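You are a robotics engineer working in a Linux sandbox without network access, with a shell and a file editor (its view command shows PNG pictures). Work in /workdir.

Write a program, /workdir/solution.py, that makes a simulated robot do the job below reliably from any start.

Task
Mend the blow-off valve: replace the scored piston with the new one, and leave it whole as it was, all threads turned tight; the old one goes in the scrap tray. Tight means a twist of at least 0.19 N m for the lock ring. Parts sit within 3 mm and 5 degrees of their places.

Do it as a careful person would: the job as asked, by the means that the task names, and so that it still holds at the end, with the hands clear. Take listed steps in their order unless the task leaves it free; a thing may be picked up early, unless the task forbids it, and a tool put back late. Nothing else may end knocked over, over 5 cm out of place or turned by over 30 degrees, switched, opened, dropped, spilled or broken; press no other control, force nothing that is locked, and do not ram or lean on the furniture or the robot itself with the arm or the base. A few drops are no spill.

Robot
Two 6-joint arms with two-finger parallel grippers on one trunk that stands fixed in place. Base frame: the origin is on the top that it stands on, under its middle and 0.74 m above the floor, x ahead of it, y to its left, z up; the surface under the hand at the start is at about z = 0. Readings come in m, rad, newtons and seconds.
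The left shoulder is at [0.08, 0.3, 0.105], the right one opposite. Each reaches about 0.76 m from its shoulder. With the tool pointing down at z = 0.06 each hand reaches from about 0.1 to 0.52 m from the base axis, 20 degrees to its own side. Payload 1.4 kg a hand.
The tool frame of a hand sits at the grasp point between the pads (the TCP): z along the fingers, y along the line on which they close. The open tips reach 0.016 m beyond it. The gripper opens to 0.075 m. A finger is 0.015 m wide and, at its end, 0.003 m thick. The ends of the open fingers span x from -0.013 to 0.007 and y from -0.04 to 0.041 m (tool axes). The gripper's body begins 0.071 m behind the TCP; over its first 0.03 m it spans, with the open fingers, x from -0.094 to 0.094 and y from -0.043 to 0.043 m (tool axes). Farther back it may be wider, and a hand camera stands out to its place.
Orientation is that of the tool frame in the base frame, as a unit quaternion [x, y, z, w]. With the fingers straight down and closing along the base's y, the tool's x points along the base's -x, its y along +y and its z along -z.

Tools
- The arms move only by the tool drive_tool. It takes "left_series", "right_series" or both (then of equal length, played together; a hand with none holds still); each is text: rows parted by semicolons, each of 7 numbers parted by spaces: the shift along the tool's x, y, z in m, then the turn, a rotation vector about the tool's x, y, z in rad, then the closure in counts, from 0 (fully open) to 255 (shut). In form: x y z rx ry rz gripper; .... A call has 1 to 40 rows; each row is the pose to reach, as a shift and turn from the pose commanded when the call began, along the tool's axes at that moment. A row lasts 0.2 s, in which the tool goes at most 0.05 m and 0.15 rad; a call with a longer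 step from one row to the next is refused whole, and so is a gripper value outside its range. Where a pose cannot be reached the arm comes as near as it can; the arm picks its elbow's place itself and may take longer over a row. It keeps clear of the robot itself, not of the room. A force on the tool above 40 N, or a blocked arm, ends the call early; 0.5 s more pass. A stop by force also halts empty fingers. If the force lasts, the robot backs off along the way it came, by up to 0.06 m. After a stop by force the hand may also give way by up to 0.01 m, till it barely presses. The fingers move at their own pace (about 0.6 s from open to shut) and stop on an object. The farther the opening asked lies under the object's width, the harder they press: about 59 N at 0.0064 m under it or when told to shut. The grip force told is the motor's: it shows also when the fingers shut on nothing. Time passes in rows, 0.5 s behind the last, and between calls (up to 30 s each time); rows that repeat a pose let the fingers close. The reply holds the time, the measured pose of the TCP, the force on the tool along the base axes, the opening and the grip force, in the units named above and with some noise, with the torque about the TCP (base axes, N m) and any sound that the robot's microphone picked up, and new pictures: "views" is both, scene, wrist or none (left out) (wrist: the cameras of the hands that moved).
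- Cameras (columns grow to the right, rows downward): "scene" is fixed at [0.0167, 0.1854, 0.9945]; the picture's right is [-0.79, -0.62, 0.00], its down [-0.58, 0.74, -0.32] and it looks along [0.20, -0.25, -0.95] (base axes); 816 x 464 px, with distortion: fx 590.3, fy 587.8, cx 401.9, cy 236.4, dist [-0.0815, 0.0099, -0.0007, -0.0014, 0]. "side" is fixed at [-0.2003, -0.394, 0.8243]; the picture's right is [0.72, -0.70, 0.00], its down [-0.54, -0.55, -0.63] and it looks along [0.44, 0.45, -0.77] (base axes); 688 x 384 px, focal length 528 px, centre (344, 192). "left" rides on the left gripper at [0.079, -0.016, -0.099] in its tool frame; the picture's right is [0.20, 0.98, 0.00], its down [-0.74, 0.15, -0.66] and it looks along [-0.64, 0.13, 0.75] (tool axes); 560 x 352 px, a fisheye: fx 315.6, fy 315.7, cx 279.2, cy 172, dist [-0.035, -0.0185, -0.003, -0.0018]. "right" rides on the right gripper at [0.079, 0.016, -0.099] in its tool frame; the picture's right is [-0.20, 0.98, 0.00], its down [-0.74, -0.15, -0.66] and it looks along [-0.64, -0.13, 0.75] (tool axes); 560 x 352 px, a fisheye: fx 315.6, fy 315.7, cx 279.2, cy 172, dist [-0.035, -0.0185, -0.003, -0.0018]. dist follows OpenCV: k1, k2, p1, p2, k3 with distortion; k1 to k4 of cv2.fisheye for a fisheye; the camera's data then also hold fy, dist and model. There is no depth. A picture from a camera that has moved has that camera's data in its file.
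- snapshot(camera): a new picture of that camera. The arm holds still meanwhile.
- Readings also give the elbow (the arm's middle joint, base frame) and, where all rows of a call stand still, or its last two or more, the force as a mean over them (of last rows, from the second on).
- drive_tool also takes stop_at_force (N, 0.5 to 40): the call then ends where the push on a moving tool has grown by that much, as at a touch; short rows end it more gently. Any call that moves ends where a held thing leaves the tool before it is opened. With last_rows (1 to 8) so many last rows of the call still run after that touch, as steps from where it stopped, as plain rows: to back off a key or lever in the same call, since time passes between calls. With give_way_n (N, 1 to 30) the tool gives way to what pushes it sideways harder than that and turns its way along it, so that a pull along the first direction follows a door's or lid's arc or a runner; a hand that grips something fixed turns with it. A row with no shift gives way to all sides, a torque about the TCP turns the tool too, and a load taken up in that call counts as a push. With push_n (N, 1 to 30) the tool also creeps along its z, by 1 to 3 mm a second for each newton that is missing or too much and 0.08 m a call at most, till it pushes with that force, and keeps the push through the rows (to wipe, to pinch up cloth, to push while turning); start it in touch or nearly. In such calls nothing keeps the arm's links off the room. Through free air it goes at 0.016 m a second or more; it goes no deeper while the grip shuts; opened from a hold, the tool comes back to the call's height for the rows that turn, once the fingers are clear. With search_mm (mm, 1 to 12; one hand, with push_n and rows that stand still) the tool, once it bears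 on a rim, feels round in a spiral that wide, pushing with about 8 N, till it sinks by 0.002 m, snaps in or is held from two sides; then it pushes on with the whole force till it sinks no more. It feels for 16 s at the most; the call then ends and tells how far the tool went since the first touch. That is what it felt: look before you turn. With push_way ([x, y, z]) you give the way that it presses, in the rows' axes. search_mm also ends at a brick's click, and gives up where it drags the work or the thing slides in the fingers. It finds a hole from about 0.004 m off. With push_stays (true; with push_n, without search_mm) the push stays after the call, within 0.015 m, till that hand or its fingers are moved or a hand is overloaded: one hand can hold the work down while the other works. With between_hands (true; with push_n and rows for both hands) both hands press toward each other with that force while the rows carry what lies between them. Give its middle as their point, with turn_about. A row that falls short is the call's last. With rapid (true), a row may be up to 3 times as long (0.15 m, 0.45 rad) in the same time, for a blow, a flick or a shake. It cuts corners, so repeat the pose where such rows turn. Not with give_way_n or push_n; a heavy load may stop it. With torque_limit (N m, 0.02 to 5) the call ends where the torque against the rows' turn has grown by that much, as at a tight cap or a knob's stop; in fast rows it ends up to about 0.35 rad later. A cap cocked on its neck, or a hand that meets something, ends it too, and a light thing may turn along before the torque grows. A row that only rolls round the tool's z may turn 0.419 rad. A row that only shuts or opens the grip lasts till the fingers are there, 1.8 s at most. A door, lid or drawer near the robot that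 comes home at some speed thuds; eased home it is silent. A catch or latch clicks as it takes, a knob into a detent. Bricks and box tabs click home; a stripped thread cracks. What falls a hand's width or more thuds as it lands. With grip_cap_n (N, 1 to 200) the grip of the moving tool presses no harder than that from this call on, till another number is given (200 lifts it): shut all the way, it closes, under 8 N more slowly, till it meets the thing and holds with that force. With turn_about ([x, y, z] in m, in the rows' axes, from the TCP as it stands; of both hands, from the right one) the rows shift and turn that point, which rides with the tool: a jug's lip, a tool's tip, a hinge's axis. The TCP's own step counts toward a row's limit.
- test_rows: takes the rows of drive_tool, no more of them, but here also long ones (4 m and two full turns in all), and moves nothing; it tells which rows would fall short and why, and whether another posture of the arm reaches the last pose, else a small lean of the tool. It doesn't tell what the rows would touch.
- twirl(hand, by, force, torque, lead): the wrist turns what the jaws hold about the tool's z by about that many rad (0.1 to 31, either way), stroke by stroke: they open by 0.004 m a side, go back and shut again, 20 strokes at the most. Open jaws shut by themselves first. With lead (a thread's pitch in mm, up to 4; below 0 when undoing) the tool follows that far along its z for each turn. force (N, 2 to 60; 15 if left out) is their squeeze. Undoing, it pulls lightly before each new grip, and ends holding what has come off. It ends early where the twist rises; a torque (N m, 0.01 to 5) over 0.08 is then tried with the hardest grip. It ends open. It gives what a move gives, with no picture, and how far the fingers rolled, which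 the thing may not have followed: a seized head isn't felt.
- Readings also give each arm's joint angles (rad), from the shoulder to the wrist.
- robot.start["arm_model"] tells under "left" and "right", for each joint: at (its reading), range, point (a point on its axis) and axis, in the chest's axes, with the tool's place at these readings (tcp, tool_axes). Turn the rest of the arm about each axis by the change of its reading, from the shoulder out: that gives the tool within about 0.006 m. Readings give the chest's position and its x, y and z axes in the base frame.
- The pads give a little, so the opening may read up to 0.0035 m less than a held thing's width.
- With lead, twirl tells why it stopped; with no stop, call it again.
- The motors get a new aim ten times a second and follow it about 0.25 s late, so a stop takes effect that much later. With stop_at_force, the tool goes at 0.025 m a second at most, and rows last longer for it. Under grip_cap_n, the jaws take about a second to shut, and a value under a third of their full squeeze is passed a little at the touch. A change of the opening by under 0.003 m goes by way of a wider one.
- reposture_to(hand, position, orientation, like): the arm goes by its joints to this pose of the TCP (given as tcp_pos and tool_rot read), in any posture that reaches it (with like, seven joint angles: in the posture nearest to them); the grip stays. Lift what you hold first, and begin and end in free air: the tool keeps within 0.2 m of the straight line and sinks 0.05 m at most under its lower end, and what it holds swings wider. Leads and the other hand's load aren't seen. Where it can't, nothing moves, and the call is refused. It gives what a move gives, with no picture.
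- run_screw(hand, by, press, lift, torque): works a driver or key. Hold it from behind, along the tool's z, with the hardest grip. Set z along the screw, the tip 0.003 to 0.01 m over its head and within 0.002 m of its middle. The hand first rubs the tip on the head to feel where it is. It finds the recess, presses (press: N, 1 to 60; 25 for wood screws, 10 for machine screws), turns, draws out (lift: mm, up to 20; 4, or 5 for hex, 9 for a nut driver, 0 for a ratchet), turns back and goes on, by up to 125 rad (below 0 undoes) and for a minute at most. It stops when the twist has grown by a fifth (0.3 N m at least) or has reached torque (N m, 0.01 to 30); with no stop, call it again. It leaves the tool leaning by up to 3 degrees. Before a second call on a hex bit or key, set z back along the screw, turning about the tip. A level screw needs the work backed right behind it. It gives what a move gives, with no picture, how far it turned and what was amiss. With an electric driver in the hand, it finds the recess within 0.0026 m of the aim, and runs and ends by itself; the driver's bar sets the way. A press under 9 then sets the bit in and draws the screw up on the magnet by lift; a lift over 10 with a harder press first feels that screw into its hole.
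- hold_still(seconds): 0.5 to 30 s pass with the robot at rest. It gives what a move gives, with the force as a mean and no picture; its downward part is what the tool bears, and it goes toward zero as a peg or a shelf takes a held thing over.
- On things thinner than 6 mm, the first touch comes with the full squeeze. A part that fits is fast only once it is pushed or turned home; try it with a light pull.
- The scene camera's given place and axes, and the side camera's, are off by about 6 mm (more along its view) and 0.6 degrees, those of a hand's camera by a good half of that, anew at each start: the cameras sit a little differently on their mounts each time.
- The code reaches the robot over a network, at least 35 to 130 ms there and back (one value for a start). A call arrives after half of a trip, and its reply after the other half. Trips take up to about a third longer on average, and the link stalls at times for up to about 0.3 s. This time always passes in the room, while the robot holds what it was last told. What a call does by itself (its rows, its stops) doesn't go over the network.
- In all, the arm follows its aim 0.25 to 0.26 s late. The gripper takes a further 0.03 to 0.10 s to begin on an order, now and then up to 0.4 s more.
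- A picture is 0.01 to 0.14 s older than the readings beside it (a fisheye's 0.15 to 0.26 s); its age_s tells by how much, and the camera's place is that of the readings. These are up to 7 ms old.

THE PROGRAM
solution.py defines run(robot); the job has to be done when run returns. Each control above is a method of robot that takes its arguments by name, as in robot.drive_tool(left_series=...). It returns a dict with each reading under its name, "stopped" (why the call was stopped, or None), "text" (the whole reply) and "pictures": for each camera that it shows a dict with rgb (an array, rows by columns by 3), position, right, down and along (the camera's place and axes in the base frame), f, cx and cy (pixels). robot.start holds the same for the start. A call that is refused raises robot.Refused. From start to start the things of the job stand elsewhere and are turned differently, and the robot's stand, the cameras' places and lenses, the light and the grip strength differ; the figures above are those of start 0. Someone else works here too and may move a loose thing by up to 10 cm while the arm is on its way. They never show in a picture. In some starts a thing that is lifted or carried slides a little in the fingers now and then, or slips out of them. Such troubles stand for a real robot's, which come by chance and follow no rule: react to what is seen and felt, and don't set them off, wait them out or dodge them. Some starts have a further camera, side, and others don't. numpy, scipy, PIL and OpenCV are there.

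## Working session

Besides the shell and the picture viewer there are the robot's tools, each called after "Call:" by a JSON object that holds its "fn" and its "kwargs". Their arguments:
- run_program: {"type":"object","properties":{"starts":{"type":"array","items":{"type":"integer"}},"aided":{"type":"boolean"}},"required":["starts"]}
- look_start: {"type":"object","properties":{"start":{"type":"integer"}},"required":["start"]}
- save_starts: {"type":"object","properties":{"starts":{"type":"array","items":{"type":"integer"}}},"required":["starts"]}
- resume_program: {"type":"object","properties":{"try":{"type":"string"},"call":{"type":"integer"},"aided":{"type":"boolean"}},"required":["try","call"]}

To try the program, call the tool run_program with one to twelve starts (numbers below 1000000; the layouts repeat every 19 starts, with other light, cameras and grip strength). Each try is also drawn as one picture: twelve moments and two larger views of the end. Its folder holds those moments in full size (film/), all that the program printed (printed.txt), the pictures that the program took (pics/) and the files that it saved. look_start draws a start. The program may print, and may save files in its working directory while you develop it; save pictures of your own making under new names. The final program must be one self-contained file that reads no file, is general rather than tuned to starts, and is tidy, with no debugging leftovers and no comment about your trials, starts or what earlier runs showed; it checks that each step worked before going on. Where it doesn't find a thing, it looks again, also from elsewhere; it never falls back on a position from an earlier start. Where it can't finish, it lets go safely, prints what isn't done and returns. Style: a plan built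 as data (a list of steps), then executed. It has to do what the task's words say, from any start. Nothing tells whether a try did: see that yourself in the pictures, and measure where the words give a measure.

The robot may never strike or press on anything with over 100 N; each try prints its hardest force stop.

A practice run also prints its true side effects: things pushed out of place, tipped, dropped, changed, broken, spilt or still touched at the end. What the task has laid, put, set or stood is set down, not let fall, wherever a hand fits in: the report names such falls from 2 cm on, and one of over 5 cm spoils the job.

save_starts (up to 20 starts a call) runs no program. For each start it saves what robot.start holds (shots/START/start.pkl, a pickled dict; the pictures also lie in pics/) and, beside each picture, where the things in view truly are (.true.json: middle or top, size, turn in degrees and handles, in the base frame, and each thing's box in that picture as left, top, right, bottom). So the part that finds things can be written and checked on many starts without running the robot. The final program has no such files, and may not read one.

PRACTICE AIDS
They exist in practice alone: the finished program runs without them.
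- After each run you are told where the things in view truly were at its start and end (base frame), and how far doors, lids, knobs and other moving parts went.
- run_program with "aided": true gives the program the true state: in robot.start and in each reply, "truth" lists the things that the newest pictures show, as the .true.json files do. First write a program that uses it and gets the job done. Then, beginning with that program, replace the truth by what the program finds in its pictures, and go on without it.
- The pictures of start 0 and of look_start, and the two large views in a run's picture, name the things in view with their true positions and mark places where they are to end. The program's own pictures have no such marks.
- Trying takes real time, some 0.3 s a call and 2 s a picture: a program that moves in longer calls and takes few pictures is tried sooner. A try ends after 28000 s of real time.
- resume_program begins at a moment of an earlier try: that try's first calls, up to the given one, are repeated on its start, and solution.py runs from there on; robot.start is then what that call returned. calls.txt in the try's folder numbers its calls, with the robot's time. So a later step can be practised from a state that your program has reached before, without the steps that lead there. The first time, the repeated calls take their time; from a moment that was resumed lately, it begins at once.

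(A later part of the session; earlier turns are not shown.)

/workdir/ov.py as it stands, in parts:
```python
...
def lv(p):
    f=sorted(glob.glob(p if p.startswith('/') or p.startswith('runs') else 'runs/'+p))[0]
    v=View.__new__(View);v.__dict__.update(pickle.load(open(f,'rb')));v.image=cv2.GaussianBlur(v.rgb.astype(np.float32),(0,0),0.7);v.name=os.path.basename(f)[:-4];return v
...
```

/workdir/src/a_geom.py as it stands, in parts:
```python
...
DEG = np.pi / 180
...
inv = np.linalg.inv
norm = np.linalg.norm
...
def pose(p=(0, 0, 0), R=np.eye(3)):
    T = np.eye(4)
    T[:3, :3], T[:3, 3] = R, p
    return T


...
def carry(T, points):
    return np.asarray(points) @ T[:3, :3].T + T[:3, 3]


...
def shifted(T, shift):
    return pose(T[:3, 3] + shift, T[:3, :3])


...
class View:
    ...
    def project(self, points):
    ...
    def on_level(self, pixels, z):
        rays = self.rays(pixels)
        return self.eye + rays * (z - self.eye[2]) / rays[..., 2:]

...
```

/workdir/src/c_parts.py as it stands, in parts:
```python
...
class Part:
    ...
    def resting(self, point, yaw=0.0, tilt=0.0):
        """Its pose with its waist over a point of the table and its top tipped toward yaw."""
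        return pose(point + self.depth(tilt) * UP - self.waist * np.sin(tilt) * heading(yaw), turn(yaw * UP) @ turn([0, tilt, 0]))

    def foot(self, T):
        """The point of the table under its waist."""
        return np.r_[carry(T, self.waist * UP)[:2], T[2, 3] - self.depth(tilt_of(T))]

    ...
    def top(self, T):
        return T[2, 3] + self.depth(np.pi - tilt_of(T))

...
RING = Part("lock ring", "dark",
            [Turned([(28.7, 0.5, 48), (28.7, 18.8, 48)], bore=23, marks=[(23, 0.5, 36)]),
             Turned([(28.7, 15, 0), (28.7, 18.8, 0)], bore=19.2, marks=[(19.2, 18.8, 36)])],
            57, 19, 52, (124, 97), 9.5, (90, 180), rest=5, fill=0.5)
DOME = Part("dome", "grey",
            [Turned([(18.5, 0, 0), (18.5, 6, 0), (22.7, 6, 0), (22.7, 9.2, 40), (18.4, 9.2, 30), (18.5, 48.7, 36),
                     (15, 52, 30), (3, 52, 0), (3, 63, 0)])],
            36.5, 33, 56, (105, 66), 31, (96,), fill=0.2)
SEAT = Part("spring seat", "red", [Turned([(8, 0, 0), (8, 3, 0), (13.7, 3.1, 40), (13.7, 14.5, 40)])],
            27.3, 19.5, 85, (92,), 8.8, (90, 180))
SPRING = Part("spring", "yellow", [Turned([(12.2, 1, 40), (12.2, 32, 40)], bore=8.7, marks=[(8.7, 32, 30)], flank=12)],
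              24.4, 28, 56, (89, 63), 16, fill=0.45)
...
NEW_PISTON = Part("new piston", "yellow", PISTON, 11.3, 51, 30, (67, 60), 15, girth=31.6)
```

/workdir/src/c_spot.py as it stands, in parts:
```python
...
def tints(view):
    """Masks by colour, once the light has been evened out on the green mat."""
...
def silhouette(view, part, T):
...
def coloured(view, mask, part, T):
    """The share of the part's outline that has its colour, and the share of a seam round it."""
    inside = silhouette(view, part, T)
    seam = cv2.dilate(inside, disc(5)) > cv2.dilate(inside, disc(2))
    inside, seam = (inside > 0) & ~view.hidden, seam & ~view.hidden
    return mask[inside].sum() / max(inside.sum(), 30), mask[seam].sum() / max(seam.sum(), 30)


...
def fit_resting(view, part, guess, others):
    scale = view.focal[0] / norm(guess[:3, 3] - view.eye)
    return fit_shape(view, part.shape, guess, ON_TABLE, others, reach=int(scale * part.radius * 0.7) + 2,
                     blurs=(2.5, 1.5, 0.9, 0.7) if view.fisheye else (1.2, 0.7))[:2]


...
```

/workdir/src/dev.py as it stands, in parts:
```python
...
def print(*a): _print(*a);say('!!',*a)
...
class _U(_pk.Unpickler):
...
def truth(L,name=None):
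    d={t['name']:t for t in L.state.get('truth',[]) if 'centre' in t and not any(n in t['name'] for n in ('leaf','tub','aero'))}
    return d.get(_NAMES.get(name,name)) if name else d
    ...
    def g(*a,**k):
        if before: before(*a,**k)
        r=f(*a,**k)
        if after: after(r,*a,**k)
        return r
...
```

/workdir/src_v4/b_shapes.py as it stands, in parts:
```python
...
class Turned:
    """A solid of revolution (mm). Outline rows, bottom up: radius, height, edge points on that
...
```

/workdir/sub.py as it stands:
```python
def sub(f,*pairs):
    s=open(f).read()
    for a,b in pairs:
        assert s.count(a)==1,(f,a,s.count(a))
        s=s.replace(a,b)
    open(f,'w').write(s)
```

View /workdir/v/m.png

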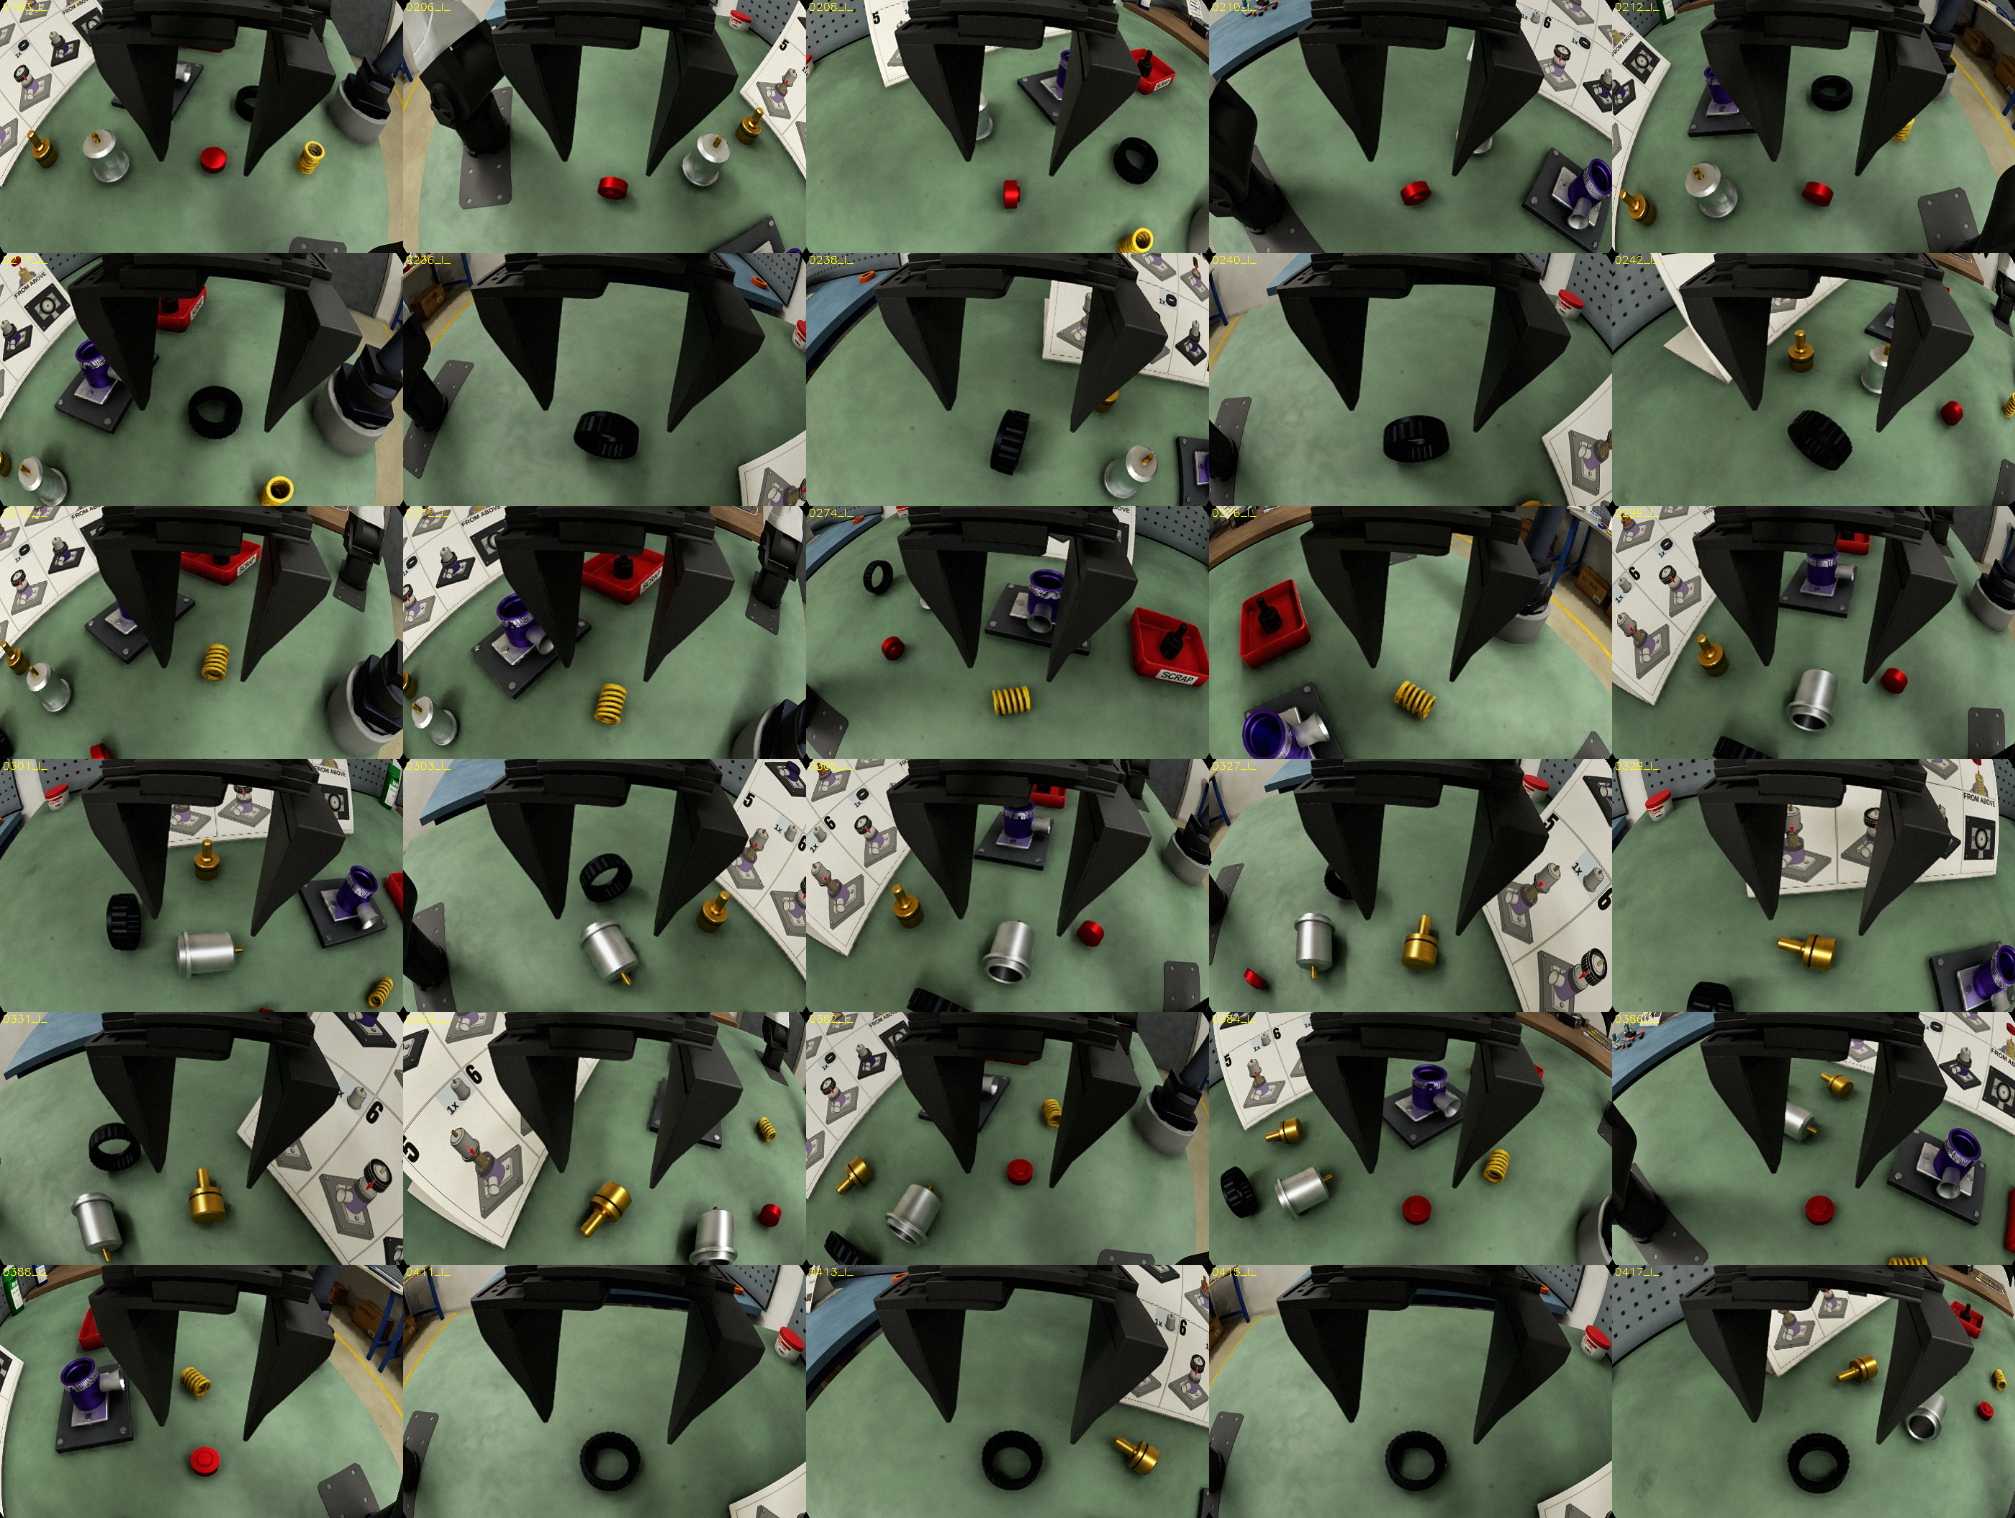

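```bash
cd /workdir; python3 - <<'E'
from sub import sub
sub('src/c_parts.py',("[Turned([(8, 0, 0), (8, 3, 0), (13.7, 3.1, 40)","[Turned([(8, 0, 24), (8, 3, 0), (13.7, 3.1, 40)"))
E
cat > q3.py <<'E'
from ov import *
import time
from multiprocessing import Pool
N={'lock ring':RING,'valve dome':DOME,'spring seat':SEAT,'piston spring':SPRING,'new piston':NEW_PISTON}
def cands(view,part,mask,middle,others):
    out=[]
    for tilt in part.tilts:
        gs=[]
        for yaw in np.arange(12 if 0<tilt<3 else 1)*np.pi/6:
            T=part.resting(view.on_level(middle,0),yaw,tilt)
            for _ in range(2):
                m=cv2.moments(silhouette(view,part,T))
                if m['m00']==0: break
                c=np.array([m['m10'],m['m01']])/m['m00']
                z=part.top(T)/2
                T=shifted(T,view.on_level(middle,z)-view.on_level(c,z))
            s,se=coloured(view,mask,part,T)
            gs.append((s-se,T))
        gs.sort(key=lambda g:-g[0])
        for rank,(ov,T) in enumerate(gs):
            T,sup=fit_resting(view,part,T,others)
            s,se=coloured(view,mask,part,T)
            out.append((round(tilt/DEG),rank,sup,s,se,T))
    return out
def one(f):
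    cv2.setNumThreads(1)
    v=lv(f);res=[]
    if getattr(v,'held',None): return res
    tn=tints(v)
    for name,part in N.items():
        t=v.truth.get(name)
        if t is None or t['centre'][2]>0.035: continue
        c=np.array(t['centre'])
        if v.fisheye:
            if part.name not in v.loose: continue
            c=np.r_[part.foot(v.loose[part.name])[:2],c[2]]
            q=carry(inv(v.T@inv(v.mount)),c)
            if abs(q[1])>0.015 or abs(q[0])>0.07 or q[2]<0.06 or q[2]>0.125: continue
        mask=tn[part.tint]
        count,_,stats,middles=cv2.connectedComponentsWithStats(cv2.morphologyEx(mask.astype(np.uint8),cv2.MORPH_OPEN,np.ones((3,3),np.uint8)))
        uv=v.project(c);ref=silhouette(v,part,pose(c*[1,1,0])).sum()
        ok=[i for i in range(1,count) if norm(middles[i]-uv)<(30 if v.fisheye else 14)]
        if not ok: res.append((f,name,t,None,0));continue
        i=max(ok,key=lambda i:stats[i,4])
        t0=time.process_time()
        res.append((f,name,t,cands(v,part,mask,middles[i],[]),stats[i,4]/ref,time.process_time()-t0))
    return res
if __name__=='__main__':
    fs=sorted(glob.glob('runs/019_start31/views/*.pkl'))+sorted(glob.glob('runs/018_*/views/*_[lr]_.pkl'))+sorted(glob.glob('runs/018_*/views/*_s[ci]*.pkl'))
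    with Pool(os.cpu_count()) as p: R=sum(p.map(one,fs,4),[])
    pickle.dump(R,open('q3.pkl','wb'));print(len(R))
E
nproc; time python3 q3.py
```

```text
2
218
real	2m30.182s
user	3m55.132s
sys	1m0.181s
```

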